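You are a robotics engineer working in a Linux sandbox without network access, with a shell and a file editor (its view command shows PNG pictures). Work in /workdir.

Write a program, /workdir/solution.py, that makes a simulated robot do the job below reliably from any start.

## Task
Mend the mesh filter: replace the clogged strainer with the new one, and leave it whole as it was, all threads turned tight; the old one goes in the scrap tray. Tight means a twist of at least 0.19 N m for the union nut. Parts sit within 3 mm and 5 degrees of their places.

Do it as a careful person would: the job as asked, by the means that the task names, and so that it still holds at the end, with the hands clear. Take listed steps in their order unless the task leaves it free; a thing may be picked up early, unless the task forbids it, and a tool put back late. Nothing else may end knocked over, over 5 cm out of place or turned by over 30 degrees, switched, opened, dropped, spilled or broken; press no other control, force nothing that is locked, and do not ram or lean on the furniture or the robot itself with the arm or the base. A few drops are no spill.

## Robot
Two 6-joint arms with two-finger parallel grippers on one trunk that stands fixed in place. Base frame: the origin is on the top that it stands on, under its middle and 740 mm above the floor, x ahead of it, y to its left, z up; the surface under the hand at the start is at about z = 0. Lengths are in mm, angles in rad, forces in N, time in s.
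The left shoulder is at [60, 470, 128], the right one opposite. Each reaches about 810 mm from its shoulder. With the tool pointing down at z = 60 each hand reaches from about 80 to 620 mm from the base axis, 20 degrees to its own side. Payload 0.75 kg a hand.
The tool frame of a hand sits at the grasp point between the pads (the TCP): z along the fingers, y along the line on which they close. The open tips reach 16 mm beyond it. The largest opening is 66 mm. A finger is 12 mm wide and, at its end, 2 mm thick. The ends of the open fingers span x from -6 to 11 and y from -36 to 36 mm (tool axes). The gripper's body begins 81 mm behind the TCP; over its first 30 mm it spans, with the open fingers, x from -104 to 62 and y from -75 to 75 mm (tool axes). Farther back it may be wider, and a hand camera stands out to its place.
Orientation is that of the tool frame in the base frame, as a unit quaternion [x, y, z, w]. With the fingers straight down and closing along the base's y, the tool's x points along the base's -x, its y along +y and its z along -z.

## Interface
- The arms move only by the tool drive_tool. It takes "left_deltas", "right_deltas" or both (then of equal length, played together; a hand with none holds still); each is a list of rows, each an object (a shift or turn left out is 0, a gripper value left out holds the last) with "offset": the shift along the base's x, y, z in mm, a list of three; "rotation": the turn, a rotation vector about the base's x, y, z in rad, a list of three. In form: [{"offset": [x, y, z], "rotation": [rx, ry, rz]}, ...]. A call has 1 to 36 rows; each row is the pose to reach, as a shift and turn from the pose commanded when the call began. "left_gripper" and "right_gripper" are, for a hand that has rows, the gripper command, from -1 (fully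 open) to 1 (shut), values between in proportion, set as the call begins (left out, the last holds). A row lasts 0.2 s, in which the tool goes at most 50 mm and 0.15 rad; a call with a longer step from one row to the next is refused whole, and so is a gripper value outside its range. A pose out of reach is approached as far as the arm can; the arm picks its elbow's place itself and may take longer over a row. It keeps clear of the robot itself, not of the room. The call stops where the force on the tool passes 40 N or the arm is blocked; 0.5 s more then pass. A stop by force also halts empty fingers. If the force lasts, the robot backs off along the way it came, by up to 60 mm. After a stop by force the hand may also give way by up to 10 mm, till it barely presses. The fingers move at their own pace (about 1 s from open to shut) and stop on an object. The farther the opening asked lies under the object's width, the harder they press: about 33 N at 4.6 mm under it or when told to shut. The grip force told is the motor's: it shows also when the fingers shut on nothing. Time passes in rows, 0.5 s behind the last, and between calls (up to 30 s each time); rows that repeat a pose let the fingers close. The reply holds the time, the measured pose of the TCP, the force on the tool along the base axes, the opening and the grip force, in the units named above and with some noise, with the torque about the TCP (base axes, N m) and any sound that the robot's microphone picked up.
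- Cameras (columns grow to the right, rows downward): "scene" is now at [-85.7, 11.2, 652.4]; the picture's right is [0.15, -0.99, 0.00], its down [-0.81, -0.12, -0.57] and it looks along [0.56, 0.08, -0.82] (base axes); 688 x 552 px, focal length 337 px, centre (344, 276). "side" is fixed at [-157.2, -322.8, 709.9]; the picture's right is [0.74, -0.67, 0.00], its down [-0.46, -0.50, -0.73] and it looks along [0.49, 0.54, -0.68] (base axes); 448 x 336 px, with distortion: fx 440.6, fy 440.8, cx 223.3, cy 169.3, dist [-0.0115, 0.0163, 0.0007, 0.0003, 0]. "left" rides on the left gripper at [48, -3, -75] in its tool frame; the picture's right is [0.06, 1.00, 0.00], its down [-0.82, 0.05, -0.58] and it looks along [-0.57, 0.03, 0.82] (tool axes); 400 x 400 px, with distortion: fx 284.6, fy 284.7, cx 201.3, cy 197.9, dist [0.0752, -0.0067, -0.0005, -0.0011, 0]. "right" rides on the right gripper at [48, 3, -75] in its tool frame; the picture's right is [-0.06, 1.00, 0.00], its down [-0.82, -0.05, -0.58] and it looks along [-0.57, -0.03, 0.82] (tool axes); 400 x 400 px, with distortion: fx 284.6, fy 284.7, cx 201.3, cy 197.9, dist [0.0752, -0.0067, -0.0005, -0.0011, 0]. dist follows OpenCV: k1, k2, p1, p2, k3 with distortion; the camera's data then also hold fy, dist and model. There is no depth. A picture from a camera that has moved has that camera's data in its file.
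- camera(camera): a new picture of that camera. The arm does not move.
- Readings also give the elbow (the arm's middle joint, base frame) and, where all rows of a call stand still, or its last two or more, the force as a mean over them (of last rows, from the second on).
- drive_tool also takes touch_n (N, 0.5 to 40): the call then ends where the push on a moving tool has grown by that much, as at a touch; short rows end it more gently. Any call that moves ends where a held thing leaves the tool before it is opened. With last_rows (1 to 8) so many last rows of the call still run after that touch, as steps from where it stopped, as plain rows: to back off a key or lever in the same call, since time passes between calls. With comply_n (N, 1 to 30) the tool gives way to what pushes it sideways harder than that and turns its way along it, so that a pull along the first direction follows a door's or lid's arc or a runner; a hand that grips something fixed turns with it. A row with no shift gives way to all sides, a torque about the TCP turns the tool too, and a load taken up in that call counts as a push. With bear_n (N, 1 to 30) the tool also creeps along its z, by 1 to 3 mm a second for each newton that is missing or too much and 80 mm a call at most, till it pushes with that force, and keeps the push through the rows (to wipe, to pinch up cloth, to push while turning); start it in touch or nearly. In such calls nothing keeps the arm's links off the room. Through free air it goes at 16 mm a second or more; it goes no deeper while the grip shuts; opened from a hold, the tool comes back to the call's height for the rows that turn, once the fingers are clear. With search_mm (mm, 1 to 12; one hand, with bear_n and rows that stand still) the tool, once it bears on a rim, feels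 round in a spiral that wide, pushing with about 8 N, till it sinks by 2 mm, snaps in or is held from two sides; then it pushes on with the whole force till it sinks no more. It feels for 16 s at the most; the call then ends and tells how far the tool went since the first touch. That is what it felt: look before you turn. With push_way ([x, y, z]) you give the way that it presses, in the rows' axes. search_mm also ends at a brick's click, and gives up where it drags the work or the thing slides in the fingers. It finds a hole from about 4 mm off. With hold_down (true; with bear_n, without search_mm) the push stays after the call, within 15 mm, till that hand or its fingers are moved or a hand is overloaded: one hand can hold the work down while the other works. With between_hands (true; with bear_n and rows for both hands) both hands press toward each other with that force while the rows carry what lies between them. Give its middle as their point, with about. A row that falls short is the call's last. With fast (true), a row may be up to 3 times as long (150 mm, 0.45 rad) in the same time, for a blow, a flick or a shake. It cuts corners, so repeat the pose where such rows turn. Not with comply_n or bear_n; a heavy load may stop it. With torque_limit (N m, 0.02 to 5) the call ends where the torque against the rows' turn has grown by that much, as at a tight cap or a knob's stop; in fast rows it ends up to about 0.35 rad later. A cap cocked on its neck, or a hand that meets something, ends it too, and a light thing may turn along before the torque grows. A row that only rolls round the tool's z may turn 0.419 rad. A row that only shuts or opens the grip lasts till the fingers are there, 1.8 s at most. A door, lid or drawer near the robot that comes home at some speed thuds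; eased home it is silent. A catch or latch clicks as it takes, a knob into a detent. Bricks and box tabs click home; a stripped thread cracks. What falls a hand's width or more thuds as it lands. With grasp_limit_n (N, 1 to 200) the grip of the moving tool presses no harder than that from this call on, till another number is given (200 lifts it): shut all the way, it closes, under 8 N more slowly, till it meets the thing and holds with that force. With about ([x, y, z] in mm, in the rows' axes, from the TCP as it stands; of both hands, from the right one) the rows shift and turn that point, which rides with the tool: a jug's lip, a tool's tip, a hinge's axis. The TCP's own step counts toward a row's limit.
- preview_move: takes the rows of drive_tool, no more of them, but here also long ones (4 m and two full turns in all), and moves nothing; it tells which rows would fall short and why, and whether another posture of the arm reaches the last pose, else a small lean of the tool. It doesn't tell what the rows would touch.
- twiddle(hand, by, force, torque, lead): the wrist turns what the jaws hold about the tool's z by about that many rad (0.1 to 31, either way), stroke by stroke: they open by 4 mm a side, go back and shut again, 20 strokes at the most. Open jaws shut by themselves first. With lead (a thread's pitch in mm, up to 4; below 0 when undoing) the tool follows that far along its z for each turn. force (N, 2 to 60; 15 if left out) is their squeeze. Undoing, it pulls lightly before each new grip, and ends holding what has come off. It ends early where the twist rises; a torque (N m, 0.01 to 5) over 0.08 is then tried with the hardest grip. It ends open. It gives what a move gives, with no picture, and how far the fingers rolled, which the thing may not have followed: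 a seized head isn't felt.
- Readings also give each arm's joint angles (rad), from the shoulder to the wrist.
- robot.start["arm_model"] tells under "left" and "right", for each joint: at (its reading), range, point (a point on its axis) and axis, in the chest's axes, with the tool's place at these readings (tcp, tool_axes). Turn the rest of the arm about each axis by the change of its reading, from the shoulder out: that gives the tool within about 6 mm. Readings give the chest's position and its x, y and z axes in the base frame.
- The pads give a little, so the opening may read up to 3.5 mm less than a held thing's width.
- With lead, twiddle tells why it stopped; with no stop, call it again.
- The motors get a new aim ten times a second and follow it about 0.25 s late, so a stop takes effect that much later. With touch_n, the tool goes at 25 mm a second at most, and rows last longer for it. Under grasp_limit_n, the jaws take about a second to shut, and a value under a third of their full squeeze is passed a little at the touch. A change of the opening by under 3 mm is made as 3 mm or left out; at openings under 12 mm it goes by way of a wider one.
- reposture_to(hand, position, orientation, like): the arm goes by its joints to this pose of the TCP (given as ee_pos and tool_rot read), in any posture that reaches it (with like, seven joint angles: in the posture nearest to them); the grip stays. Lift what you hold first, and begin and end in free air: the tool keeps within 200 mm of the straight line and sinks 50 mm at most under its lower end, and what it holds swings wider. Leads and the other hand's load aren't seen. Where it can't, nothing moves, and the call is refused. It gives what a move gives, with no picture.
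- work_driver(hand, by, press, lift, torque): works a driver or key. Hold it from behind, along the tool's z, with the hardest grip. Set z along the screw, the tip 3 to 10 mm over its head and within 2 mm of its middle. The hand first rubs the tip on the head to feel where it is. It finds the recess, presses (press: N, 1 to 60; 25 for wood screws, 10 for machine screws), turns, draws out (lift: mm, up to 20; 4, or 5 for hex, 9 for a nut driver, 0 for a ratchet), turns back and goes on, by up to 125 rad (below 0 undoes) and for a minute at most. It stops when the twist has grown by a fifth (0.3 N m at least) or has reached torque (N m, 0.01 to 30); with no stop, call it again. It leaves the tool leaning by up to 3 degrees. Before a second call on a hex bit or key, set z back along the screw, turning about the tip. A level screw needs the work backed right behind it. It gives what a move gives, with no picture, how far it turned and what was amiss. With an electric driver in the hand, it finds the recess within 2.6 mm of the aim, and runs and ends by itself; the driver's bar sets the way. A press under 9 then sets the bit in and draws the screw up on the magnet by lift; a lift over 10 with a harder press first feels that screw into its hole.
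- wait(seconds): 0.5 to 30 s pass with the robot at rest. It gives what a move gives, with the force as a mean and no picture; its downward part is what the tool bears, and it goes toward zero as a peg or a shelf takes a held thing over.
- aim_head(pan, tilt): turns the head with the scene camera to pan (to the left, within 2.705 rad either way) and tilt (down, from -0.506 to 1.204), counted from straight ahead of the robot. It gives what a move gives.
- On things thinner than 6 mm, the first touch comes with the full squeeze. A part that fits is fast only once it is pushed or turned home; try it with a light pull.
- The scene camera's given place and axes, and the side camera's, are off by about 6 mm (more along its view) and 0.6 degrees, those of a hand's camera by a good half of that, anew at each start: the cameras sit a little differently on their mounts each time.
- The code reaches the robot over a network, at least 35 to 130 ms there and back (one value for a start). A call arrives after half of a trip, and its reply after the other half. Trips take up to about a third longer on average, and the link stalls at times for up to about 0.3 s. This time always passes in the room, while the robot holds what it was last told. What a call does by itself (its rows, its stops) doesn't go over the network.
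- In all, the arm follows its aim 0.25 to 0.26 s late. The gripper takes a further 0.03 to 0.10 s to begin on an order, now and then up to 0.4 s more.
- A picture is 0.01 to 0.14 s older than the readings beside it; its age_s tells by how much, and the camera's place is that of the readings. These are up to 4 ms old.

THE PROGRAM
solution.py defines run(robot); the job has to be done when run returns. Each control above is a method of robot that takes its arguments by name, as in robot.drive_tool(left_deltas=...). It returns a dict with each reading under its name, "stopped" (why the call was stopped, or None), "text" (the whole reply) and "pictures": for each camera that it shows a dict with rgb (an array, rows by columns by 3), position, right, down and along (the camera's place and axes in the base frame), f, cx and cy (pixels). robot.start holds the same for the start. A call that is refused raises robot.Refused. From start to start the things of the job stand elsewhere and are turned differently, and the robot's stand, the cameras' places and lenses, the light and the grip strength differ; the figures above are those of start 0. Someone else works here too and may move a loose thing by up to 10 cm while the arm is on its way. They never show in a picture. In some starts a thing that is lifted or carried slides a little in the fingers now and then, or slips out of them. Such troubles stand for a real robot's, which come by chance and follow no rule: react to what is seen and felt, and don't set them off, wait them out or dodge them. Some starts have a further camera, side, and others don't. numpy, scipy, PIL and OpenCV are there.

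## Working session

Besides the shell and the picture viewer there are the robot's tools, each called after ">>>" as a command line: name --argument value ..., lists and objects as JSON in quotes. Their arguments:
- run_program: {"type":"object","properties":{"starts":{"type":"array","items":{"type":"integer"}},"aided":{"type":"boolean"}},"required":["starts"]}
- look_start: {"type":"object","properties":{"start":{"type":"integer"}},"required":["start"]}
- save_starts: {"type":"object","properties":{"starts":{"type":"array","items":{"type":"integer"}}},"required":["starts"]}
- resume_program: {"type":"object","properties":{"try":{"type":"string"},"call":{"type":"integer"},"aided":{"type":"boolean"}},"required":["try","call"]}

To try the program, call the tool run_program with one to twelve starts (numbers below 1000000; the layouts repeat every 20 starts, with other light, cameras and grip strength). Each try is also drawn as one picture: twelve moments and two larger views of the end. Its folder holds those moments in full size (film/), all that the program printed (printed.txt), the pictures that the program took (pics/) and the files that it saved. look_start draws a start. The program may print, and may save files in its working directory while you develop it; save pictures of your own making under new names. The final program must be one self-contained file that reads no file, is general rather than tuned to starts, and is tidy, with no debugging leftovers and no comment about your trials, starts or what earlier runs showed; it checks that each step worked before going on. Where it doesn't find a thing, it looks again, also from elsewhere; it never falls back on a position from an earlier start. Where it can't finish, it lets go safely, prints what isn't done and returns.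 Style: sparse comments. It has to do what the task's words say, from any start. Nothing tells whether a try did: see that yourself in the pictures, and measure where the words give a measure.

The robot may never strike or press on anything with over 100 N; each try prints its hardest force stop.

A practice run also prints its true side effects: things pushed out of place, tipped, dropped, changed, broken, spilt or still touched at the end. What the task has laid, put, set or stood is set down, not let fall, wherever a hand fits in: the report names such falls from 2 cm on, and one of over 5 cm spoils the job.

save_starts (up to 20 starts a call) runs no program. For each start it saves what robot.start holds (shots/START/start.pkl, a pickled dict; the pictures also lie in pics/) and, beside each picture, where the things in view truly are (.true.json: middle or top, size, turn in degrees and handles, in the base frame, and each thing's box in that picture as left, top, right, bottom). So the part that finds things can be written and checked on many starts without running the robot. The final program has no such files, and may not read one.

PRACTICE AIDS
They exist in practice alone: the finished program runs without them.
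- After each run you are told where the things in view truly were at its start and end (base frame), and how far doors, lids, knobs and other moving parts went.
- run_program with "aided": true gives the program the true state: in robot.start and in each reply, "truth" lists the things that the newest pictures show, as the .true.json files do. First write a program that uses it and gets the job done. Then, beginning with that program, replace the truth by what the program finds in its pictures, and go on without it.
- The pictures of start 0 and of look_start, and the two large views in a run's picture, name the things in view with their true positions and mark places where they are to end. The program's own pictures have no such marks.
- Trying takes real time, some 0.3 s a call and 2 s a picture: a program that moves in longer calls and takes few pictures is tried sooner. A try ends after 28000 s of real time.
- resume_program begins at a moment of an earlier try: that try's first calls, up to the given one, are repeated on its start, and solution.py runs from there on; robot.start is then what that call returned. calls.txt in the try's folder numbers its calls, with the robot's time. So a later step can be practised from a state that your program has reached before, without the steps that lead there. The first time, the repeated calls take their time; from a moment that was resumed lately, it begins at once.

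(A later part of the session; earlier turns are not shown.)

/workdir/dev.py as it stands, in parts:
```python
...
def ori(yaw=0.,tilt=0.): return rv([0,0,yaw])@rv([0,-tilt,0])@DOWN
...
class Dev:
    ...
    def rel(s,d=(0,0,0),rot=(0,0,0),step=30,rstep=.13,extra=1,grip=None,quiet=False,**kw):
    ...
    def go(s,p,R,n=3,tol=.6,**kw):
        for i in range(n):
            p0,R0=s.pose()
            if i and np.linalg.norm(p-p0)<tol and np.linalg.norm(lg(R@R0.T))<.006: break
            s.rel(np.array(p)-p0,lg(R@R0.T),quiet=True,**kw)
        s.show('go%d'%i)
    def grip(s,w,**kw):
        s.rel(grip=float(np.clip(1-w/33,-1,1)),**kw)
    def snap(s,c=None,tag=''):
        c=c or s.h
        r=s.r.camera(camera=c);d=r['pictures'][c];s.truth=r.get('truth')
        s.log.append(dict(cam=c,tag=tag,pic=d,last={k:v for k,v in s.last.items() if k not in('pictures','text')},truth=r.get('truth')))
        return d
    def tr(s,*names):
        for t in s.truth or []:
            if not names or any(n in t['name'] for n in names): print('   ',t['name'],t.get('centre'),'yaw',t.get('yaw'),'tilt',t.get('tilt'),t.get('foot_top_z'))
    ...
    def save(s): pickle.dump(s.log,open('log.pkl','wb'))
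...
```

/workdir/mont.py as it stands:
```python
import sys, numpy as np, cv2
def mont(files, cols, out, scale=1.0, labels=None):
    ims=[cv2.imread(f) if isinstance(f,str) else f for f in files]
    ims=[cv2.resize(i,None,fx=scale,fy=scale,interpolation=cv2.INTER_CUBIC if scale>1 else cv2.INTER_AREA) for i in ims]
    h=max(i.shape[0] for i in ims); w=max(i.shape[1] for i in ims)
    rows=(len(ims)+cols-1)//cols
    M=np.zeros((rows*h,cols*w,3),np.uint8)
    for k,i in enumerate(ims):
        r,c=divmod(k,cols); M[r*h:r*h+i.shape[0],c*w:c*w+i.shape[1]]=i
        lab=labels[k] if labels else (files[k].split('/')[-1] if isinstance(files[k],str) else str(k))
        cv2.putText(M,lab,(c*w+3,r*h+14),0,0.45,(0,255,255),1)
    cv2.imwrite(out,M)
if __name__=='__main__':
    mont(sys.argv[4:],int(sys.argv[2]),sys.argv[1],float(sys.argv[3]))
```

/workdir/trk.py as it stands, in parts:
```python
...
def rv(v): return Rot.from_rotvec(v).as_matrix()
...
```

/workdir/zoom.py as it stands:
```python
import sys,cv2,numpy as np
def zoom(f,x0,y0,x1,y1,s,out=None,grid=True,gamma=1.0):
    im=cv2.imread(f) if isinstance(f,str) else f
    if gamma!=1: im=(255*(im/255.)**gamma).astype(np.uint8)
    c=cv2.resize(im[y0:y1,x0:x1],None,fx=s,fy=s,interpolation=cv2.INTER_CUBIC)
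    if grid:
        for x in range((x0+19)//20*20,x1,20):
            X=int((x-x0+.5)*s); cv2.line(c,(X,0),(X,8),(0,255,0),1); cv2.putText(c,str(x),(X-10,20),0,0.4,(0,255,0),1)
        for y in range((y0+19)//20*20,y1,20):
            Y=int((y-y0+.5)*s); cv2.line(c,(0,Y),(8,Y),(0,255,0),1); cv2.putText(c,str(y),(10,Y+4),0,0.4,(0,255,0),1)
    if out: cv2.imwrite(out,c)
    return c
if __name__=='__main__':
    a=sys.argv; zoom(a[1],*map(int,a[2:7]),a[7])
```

View /workdir/v/a.png

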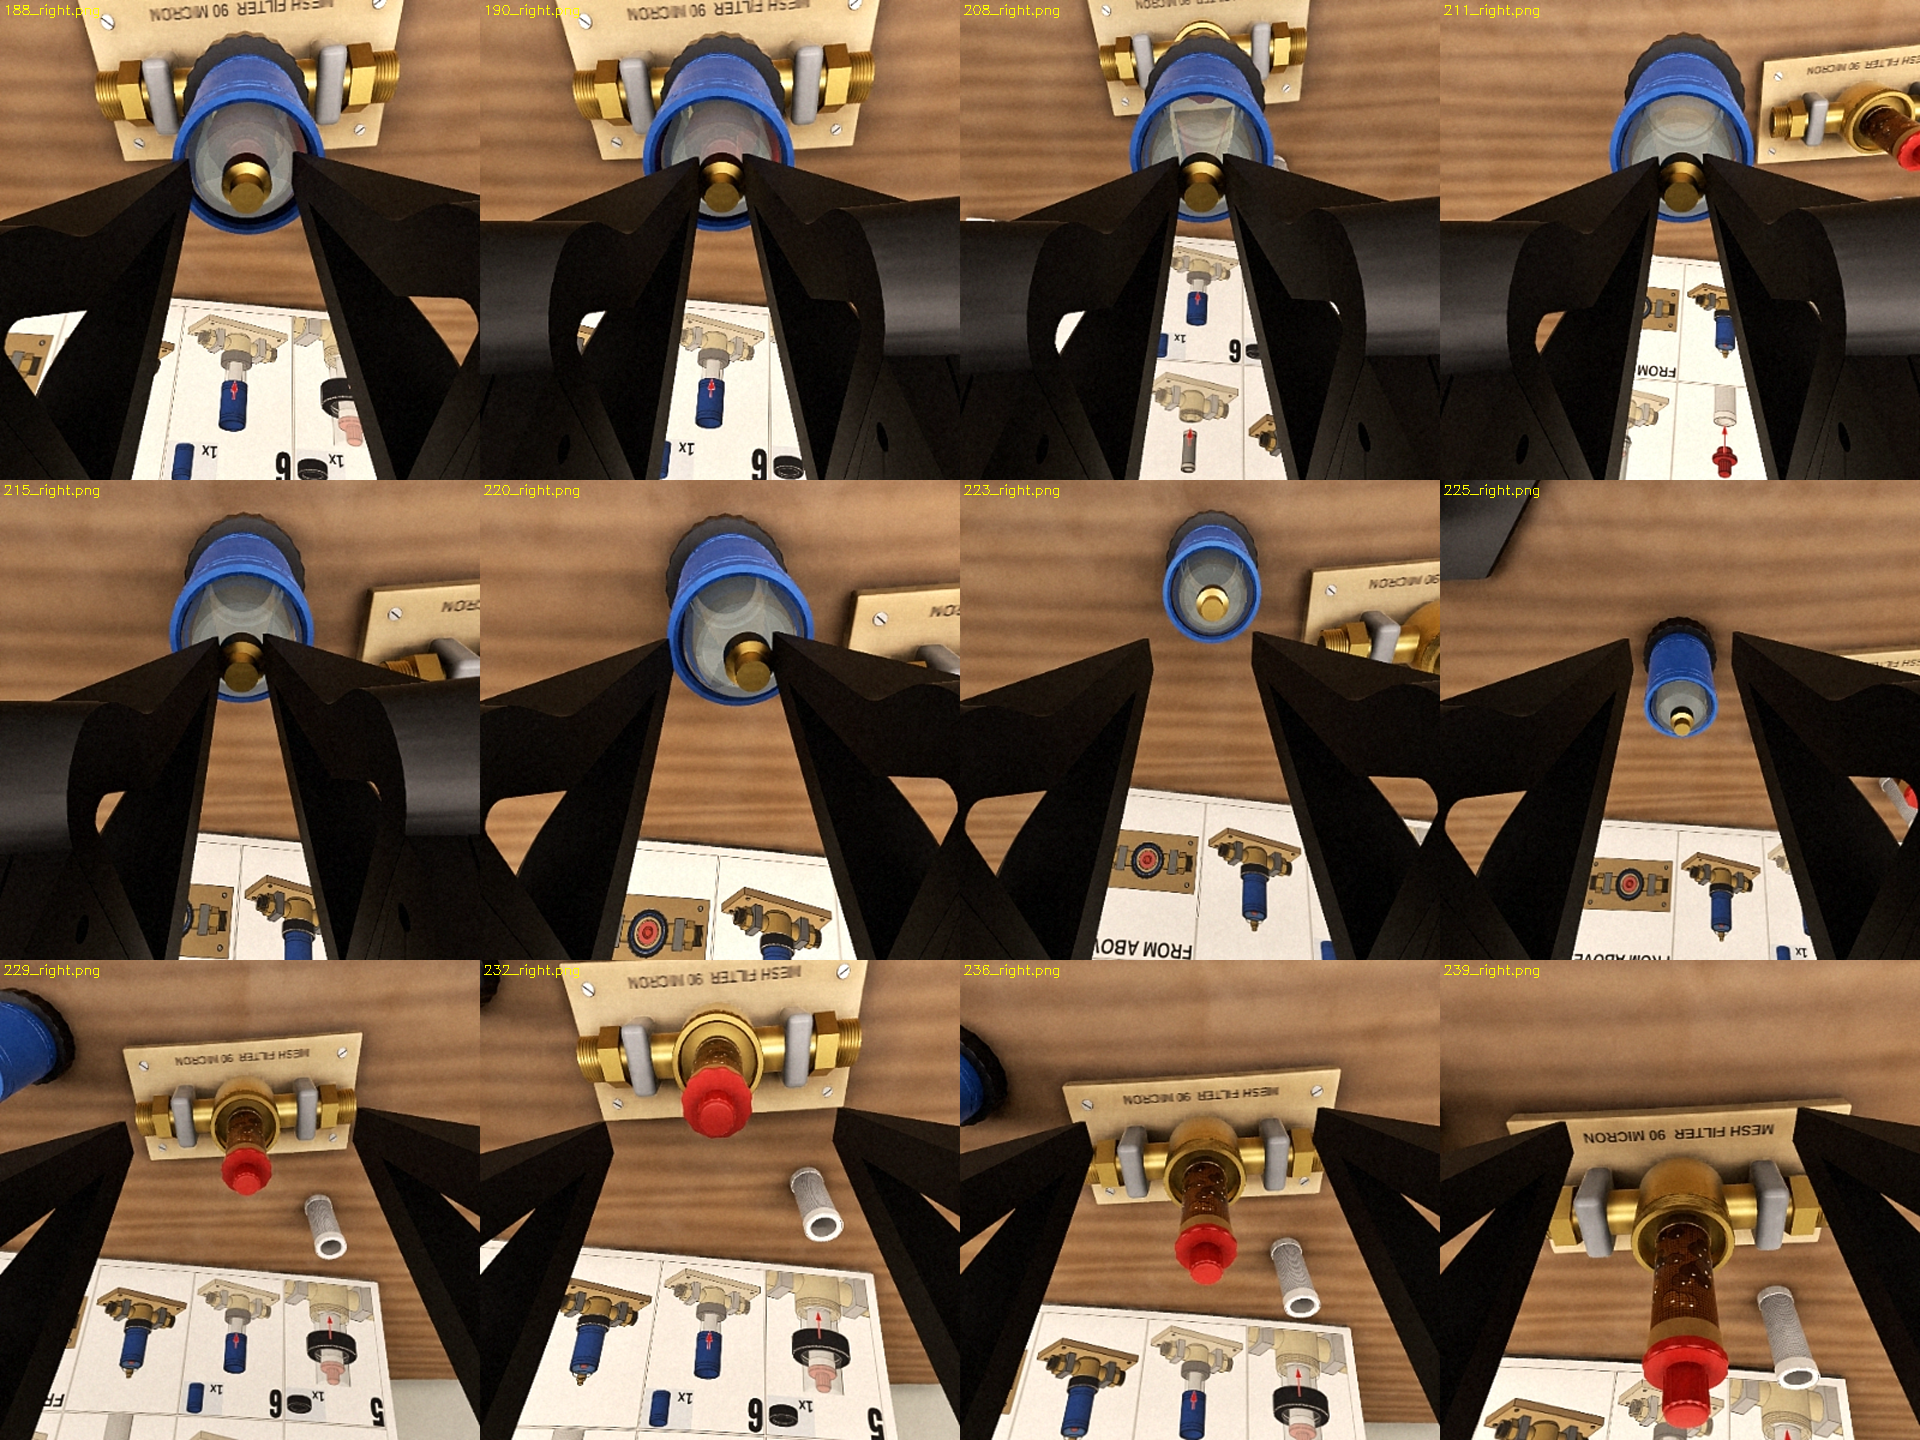

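```bash
cd /workdir; python3 - <<'E'
from zoom import *; from mont import mont
P='runs/009_start3/pics/'
mont([zoom(P+'232_right.png',130,20,270,160,6),zoom(P+'239_right.png',130,150,330,400,4),zoom(P+'220_right.png',130,80,300,220,5,gamma=.6)],3,'v/a.png',.7)
E
tail -3 runs/009_start3/calls.txt
```

```text
203 229.2 s drive_tool
204 230.2 s drive_tool
205 230.3 s camera
```

View /workdir/v/a.png

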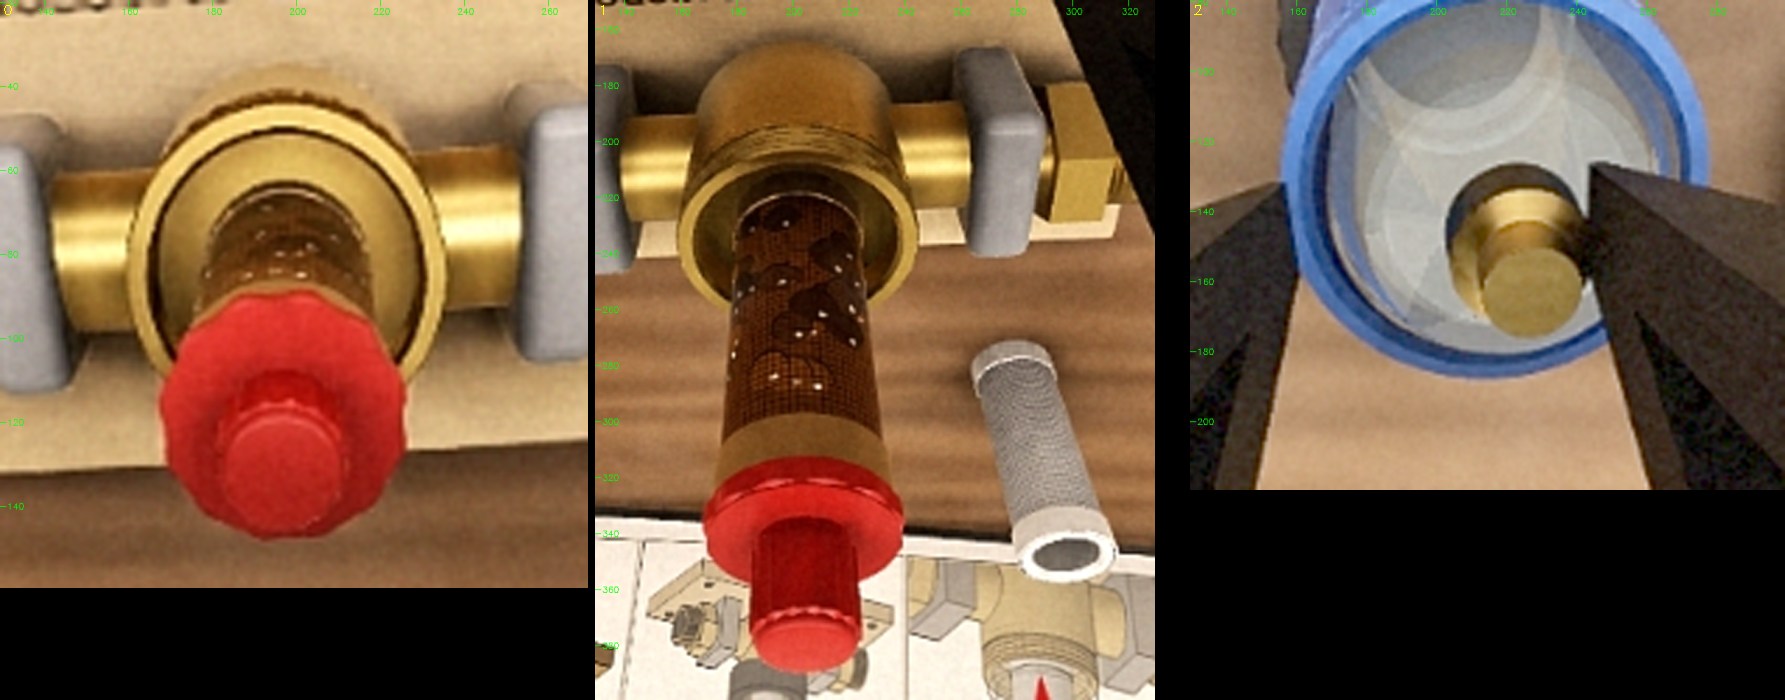

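```bash
cd /workdir; cat > solution.py <<'E'
import sys; sys.path.insert(0,'/workdir')
from dev import *
def run(robot):
    D=Dev(robot,E={'right':(rv(np.radians([-.27,-1.9,2.0])),np.array([4.3,.5,1.])+[-5.5,1.9,-17.3])});F=np.array([280,-150,0.])
    D.last=robot.wait(seconds=.5)
    D.rel([0,0,70]);D.go(F+[0,0,150],ori());D.grip(36);D.snap()
    D.go(F+[0,0,118.5],ori(),step=8);D.snap()
    D.grip(0,grasp_limit_n=20);D.snap();D.tr('plug','clog')
    for z in (122,126,132,150):
        D.go(F+[0,0,z],ori(),n=2,step=4);D.snap('side');D.tr('plug','clog')
    D.snap()
    P=np.array([330,-260,0.])
    D.go(P+[0,0,150],ori(),n=1)
    D.go(P+[0,0,25],ori(),n=2);D.snap()
    D.rel([0,0,-25],step=2,touch_n=4);D.snap('side');D.tr('plug')
    D.grip(30);D.snap();D.tr('plug')
    D.rel([0,0,40]);D.snap();D.tr('plug')
    D.rel([0,0,110]);D.grip(46)
    D.go(F+[-50,0,150],ori());D.snap()
    D.go(F+[0,0,130],ori());D.snap()
    D.go(F+[0,0,90],ori(),step=8);D.snap()
    D.grip(0,grasp_limit_n=15);D.snap();D.tr('clog')
    for z in (94,98,104,112,130):
        D.go(F+[0,0,z],ori(),n=2,step=4);D.snap();D.tr('clog')
    P=np.array([150,-150,0.])
    D.go(P+[0,0,130],ori(),n=1);D.snap()
    D.go(P+[0,0,50],ori(),n=2);D.snap()
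    D.rel([0,0,-25],step=2,touch_n=4);D.snap('side');D.tr('clog')
    D.grip(46);D.snap();D.tr('clog')
    D.rel([0,0,80]);D.snap();D.grip(66)
    for off,yaw in (([-50,0,150],0),([0,0,120],0),([-40,0,70],0)):
        D.go(F+off,ori(yaw),n=2);D.snap()
    D.tr()
    D.save()
E
```

```text
(no output)
```

>>> resume_program --try "009_start3" --call 205 --aided true

```text
start 3: the program ran to its end; ended at 309 s after 88 calls; force stops 2, the hardest at 59 N; side effects: none; picture: runs/010_start3/film.png
truly, at the start (base frame, mm): new strainer middle [392.0, -83.0, 31.0], turned -17.0 degrees; swirl plug middle [280.0, -150.0, 117.0], turned -90.0 degrees; filter bowl middle [280.0, -150.0, 103.0], turned -90.0 degrees; light guard sleeve middle [280.0, -150.0, 99.0], turned -90.0 degrees; union nut middle [280.0, -150.0, 57.0], turned -90.0 degrees; sieve scrap top [158.0, 96.0, 4.0], turned -107.0 degrees; filter leaflet middle [559.0, -234.0, 133.0], turned -101.0 degrees
truly, at the end (base frame, mm): new strainer middle [392.0, -83.0, 31.0], turned -17.0 degrees; swirl plug middle [338.0, -256.0, 67.0], turned -90.0 degrees; filter bowl middle [227.0, -299.0, 53.0], turned 74.0 degrees; light guard sleeve middle [227.0, -300.0, 51.0], turned 179.0 degrees; union nut middle [227.0, -300.0, 9.0], turned -174.0 degrees; clogged strainer middle [338.0, -256.0, 31.0], turned -90.0 degrees; sieve scrap top [158.0, 96.0, 4.0], turned -107.0 degrees; scrap tray middle [158.0, 96.0, 15.0], turned -107.0 degrees; filter leaflet middle [559.0, -234.0, 133.0], turned -101.0 degrees
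yaw -90.0 tilt 0 [0.0, 62.0]
go0 p [ 150.9 -147.2  137.4] z [  0.74   0.77 -57.29] roll 1.3 F [3.5, 9.0, 1.9] T [-0.17, 0.1, -0.04] w 0.0 16.1 t 292.9  stops so far: 2, the hardest at 59 N
go1 p [ 148.2 -152.6   45.8] z [ -0.04  -0.5  -57.3 ] roll 1.288 F [-2.1, -6.8, -0.7] T [0.1, 0.03, -0.02] w 0.0 16.6 t 295.4  stops so far: 2, the hardest at 59 N
rel p [ 149.1 -150.3   41.2] z [  0.07  -0.38 -57.3 ] roll 1.286 F [-1.0, -1.1, -2.2] T [0.26, -0.14, 0.04] w 0.0 16.7 t 297.4 stopped in row 7 (right hand): the force on the tool changed by as much as was asked; the commanded pose now lies on the row's line, as far along as the tool got stops so far: 2, the hardest at 59 N stopped in row 7 (right hand): the force on the tool changed by as much as was asked; the commanded pose now lies on the row's line, as far along as the tool got
    clogged strainer [338.0, -256.0, 31.0] yaw -90.0 tilt 0 [0.0, 62.0]
rel p [ 149.5 -151.5   41.3] z [ -0.15  -0.62 -57.3 ] roll 1.279 F [-0.4, 0.0, -1.6] T [0.12, -0.09, 0.02] w 45.5 0.1 t 299.1  stops so far: 2, the hardest at 59 N
    clogged strainer [338.0, -256.0, 31.0] yaw -90.0 tilt 0 [0.0, 62.0]
rel p [ 150.3 -152.4  114.3] z [ -0.59  -1.43 -57.28] roll 1.281 F [-0.5, 0.6, -6.4] T [0.28, -0.04, -0.02] w 45.5 0.1 t 300.5  stops so far: 2, the hardest at 59 N
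rel p [ 151.4 -153.1  114.9] z [ -0.13  -1.76 -57.27] roll 1.293 F [0.0, 0.9, -5.8] T [0.28, -0.02, 0.01] w 65.5 0.0 t 301.8  stops so far: 2, the hardest at 59 N
go1 p [ 230.6 -150.1  151.5] z [  0.18  -0.04 -57.3 ] roll 1.084 F [-1.2, -5.2, 0.0] T [-0.09, 0.13, -0.02] w 65.5 0.0 t 304.2  stops so far: 2, the hardest at 59 N
go1 p [ 281.5 -147.8  119.5] z [ -0.05   0.3  -57.3 ] roll 0.97 F [-5.6, -6.9, -3.0] T [0.19, -0.25, -0.01] w 65.5 0.1 t 306.4  stops so far: 2, the hardest at 59 N
go1 p [ 240.9 -148.3   69.7] z [  0.07  -0.04 -57.3 ] roll 1.058 F [4.3, 8.4, -2.0] T [0.1, 0.01, -0.01] w 65.5 0.0 t 308.8  stops so far: 2, the hardest at 59 N
    new strainer [392.0, -83.0, 31.0] yaw -17.0 tilt 0 [0.0, 62.0]
    swirl plug [338.0, -256.0, 67.0] yaw -90.0 tilt 0 [54.0, 79.0]
    light guard sleeve [227.0, -300.0, 51.0] yaw 179.0 tilt 0 [18.0, 84.0]
    union nut [227.0, -300.0, 9.0] yaw -174.0 tilt 0 [0.0, 18.0]
    clogged strainer [338.0, -256.0, 31.0] yaw -90.0 tilt 0 [0.0, 62.0]
    sieve scrap None yaw -107.0 tilt None None
    scrap tray [158.0, 96.0, 15.0] yaw -107.0 tilt 0 [0.0, 30.0]
    filter leaflet [559.0, -234.0, 133.0] yaw -101.0 tilt 0 [0.0, 265.0]
```

```bash
cd /workdir; head -42 runs/010_start3/printed.txt | cut -c1-250; python3 mont.py v/a.png 4 1.1 $(ls runs/010_start3/pics/*right.png | tail -24 | head -8) $(ls runs/010_start3/pics/*right.png | tail -4)
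```

```text
rel p [ 211.8 -149.5  140.1] z [ -0.71  -1.32 -57.28] roll 1.122 F [-0.3, -0.1, -5.2] T [0.24, -0.07, -0.02] w 65.8 0.0 t 232.7 
go2 p [ 280.5 -149.7  150.5] z [  0.07   0.08 -57.3 ] roll 0.979 F [-2.7, -3.5, -1.1] T [-0.12, 0.15, 0.02] w 65.8 0.1 t 236.1 
rel p [ 280.4 -149.4  150.4] z [ -0.05   0.07 -57.3 ] roll 0.974 F [-2.8, -4.0, 0.0] T [-0.22, 0.06, 0.02] w 35.6 0.1 t 237.4 
go2 p [ 280.1 -149.1  117.6] z [  0.07   0.07 -57.3 ] roll 0.974 F [1.4, 1.4, 1.2] T [0.2, -0.15, 0.01] w 35.6 0.0 t 241.1 
rel p [ 279.5 -149.9  117.3] z [ -0.16  -0.16 -57.3 ] roll 0.976 F [1.9, 3.0, 5.6] T [-0.2, 0.16, 0.0] w 12.7 18.4 t 242.9 
    swirl plug [280.0, -150.0, 117.0] yaw -90.0 tilt 0 [104.0, 129.0]
    clogged strainer [280.0, -150.0, 81.0] yaw -90.0 tilt 0 [50.0, 112.0]
go1 p [ 278.  -150.5  119.3] z [ -0.5   -0.51 -57.3 ] roll 0.976 F [-1.8, -1.8, -5.6] T [0.27, -0.24, -0.01] w 12.7 18.7 t 245.3 
    swirl plug [279.0, -151.0, 119.0] yaw -89.0 tilt 1 [106.0, 132.0]
    clogged strainer [279.0, -151.0, 83.0] yaw -89.0 tilt 1 [52.0, 115.0]
go1 p [ 279.2 -149.9  124.9] z [ -0.16  -0.39 -57.3 ] roll 0.972 F [0.0, -0.7, -6.8] T [0.18, -0.11, 0.03] w 12.7 17.8 t 247.6 
    swirl plug [280.0, -150.0, 124.0] yaw -89.0 tilt 1 [112.0, 137.0]
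    clogged strainer [280.0, -150.0, 89.0] yaw -89.0 tilt 1 [58.0, 120.0]
go1 p [ 282.2 -150.3  133.8] z [  0.4    0.43 -57.3 ] roll 0.972 F [1.7, 3.3, -4.2] T [0.27, -0.13, -0.02] w 12.7 18.4 t 249.8 
    swirl plug [283.0, -151.0, 133.0] yaw -90.0 tilt 1 [120.0, 146.0]
    clogged strainer [283.0, -150.0, 98.0] yaw -90.0 tilt 1 [66.0, 129.0]
go1 p [ 280.1 -147.6  151.3] z [  0.29   0.31 -57.3 ] roll 0.981 F [4.6, 7.8, 0.8] T [-0.23, 0.09, 0.01] w 12.7 18.1 t 252.7 
    swirl plug [281.0, -148.0, 151.0] yaw -90.0 tilt 1 [138.0, 164.0]
    clogged strainer [281.0, -148.0, 115.0] yaw -90.0 tilt 1 [84.0, 147.0]
go0 p [ 330.5 -259.4  152.8] z [ -0.17   0.64 -57.3 ] roll 0.661 F [9.2, 6.8, 1.1] T [-0.11, 0.03, 0.02] w 12.7 18.4 t 254.7 
go1 p [ 337.  -255.2   66.7] z [  3.57   2.89 -57.12] roll 0.66 F [-2.0, -1.1, 2.3] T [0.1, -0.35, 0.06] w 13.0 18.5 t 257.6 stopped in row 3 (right hand): the force on the tool passed its limit at 59 N (the readings are from after the stop); the com
rel p [ 336.3 -255.8   66.9] z [  3.45   2.77 -57.13] roll 0.656 F [-2.0, -0.5, -0.8] T [0.11, -0.27, 0.04] w 12.7 19.0 t 258.9 stopped in row 3 (right hand): the force on the tool changed by as much as was asked; the commanded pose now lies on the r
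    swirl plug [337.0, -257.0, 67.0] yaw -90.0 tilt 1 [54.0, 80.0]
rel p [ 336.1 -255.9   67. ] z [  3.34   2.77 -57.14] roll 0.656 F [-1.2, 0.2, -0.7] T [0.13, -0.24, 0.0] w 29.9 0.0 t 260.2  stops so far: 2, the hardest at 59 N
    swirl plug [338.0, -256.0, 67.0] yaw -90.0 tilt 0 [54.0, 79.0]
rel p [ 334.  -256.9   99.6] z [  2.32   2.06 -57.22] roll 0.656 F [-0.1, 0.3, -6.5] T [0.17, -0.21, 0.0] w 29.9 0.0 t 261.4  stops so far: 2, the hardest at 59 N
    swirl plug [338.0, -256.0, 67.0] yaw -90.0 tilt 0 [54.0, 79.0]
rel p [ 336.6 -254.2  210.1] z [  2.31   2.18 -57.21] roll 0.668 F [-0.4, 0.3, -5.0] T [0.22, -0.15, 0.02] w 29.9 0.0 t 263.1  stops so far: 2, the hardest at 59 N
rel p [ 336.8 -254.2  211.3] z [  2.32   2.29 -57.21] roll 0.674 F [-2.2, -0.5, -5.2] T [0.17, -0.17, -0.03] w 45.8 0.1 t 264.3  stops so far: 2, the hardest at 59 N
go2 p [ 229.3 -149.9  148.6] z [ -0.16  -0.16 -57.3 ] roll 1.082 F [-3.3, -5.4, -1.6] T [-0.25, 0.06, 0.0] w 45.8 0.2 t 268.3  stops so far: 2, the hardest at 59 N
go2 p [ 280.4 -149.3  130.3] z [  0.3   -0.27 -57.3 ] roll 0.976 F [-5.0, -7.1, -3.6] T [0.27, -0.1, 0.01] w 45.8 0.1 t 271.8  stops so far: 2, the hardest at 59 N
go2 p [ 277.9 -152.1   86.5] z [ -0.5   -0.51 -57.3 ] roll 0.967 F [-5.0, -6.5, -3.3] T [0.21, -0.15, 0.0] w 45.8 0.1 t 275.9  stops so far: 2, the hardest at 59 N
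rel p [ 279.3 -152.2   87.2] z [ -0.61  -0.63 -57.29] roll 0.967 F [-2.8, -2.2, 0.1] T [-0.05, 0.04, 0.03] w 0.0 16.6 t 279.0  stops so far: 2, the hardest at 59 N
    clogged strainer [338.0, -256.0, 31.0] yaw -90.0 tilt 0 [0.0, 62.0]
go1 p [ 279.7 -149.9   89.7] z [ -0.15  -0.62 -57.3 ] roll 0.976 F [-1.5, -1.0, -4.7] T [0.21, -0.08, -0.02] w 0.0 16.4 t 281.4  stops so far: 2, the hardest at 59 N
    clogged strainer [338.0, -256.0, 31.0] yaw -90.0 tilt 0 [0.0, 62.0]
go1 p [ 280.4 -149.6  100.4] z [  0.06   0.19 -57.3 ] roll 0.969 F [-2.9, -2.2, -5.5] T [0.24, -0.17, -0.04] w 0.0 16.1 t 283.9  stops so far: 2, the hardest at 59 N
    clogged strainer [338.0, -256.0, 31.0] yaw -90.0 tilt 0 [0.0, 62.0]
go1 p [ 280.4 -149.9  103.9] z [ -0.16  -0.16 -57.3 ] roll 0.969 F [-0.6, -0.1, -6.8] T [0.22, -0.16, -0.03] w 0.0 16.4 t 285.9  stops so far: 2, the hardest at 59 N
    clogged strainer [338.0, -256.0, 31.0] yaw -90.0 tilt 0 [0.0, 62.0]
go1 p [ 281.4 -149.4  114.8] z [  0.29   0.31 -57.3 ] roll 0.972 F [-0.9, -2.2, -5.0] T [0.26, -0.1, -0.01] w 0.0 16.2 t 288.4  stops so far: 2, the hardest at 59 N
    clogged strainer [338.0, -256.0, 31.0] yaw -90.0 tilt 0 [0.0, 62.0]
```

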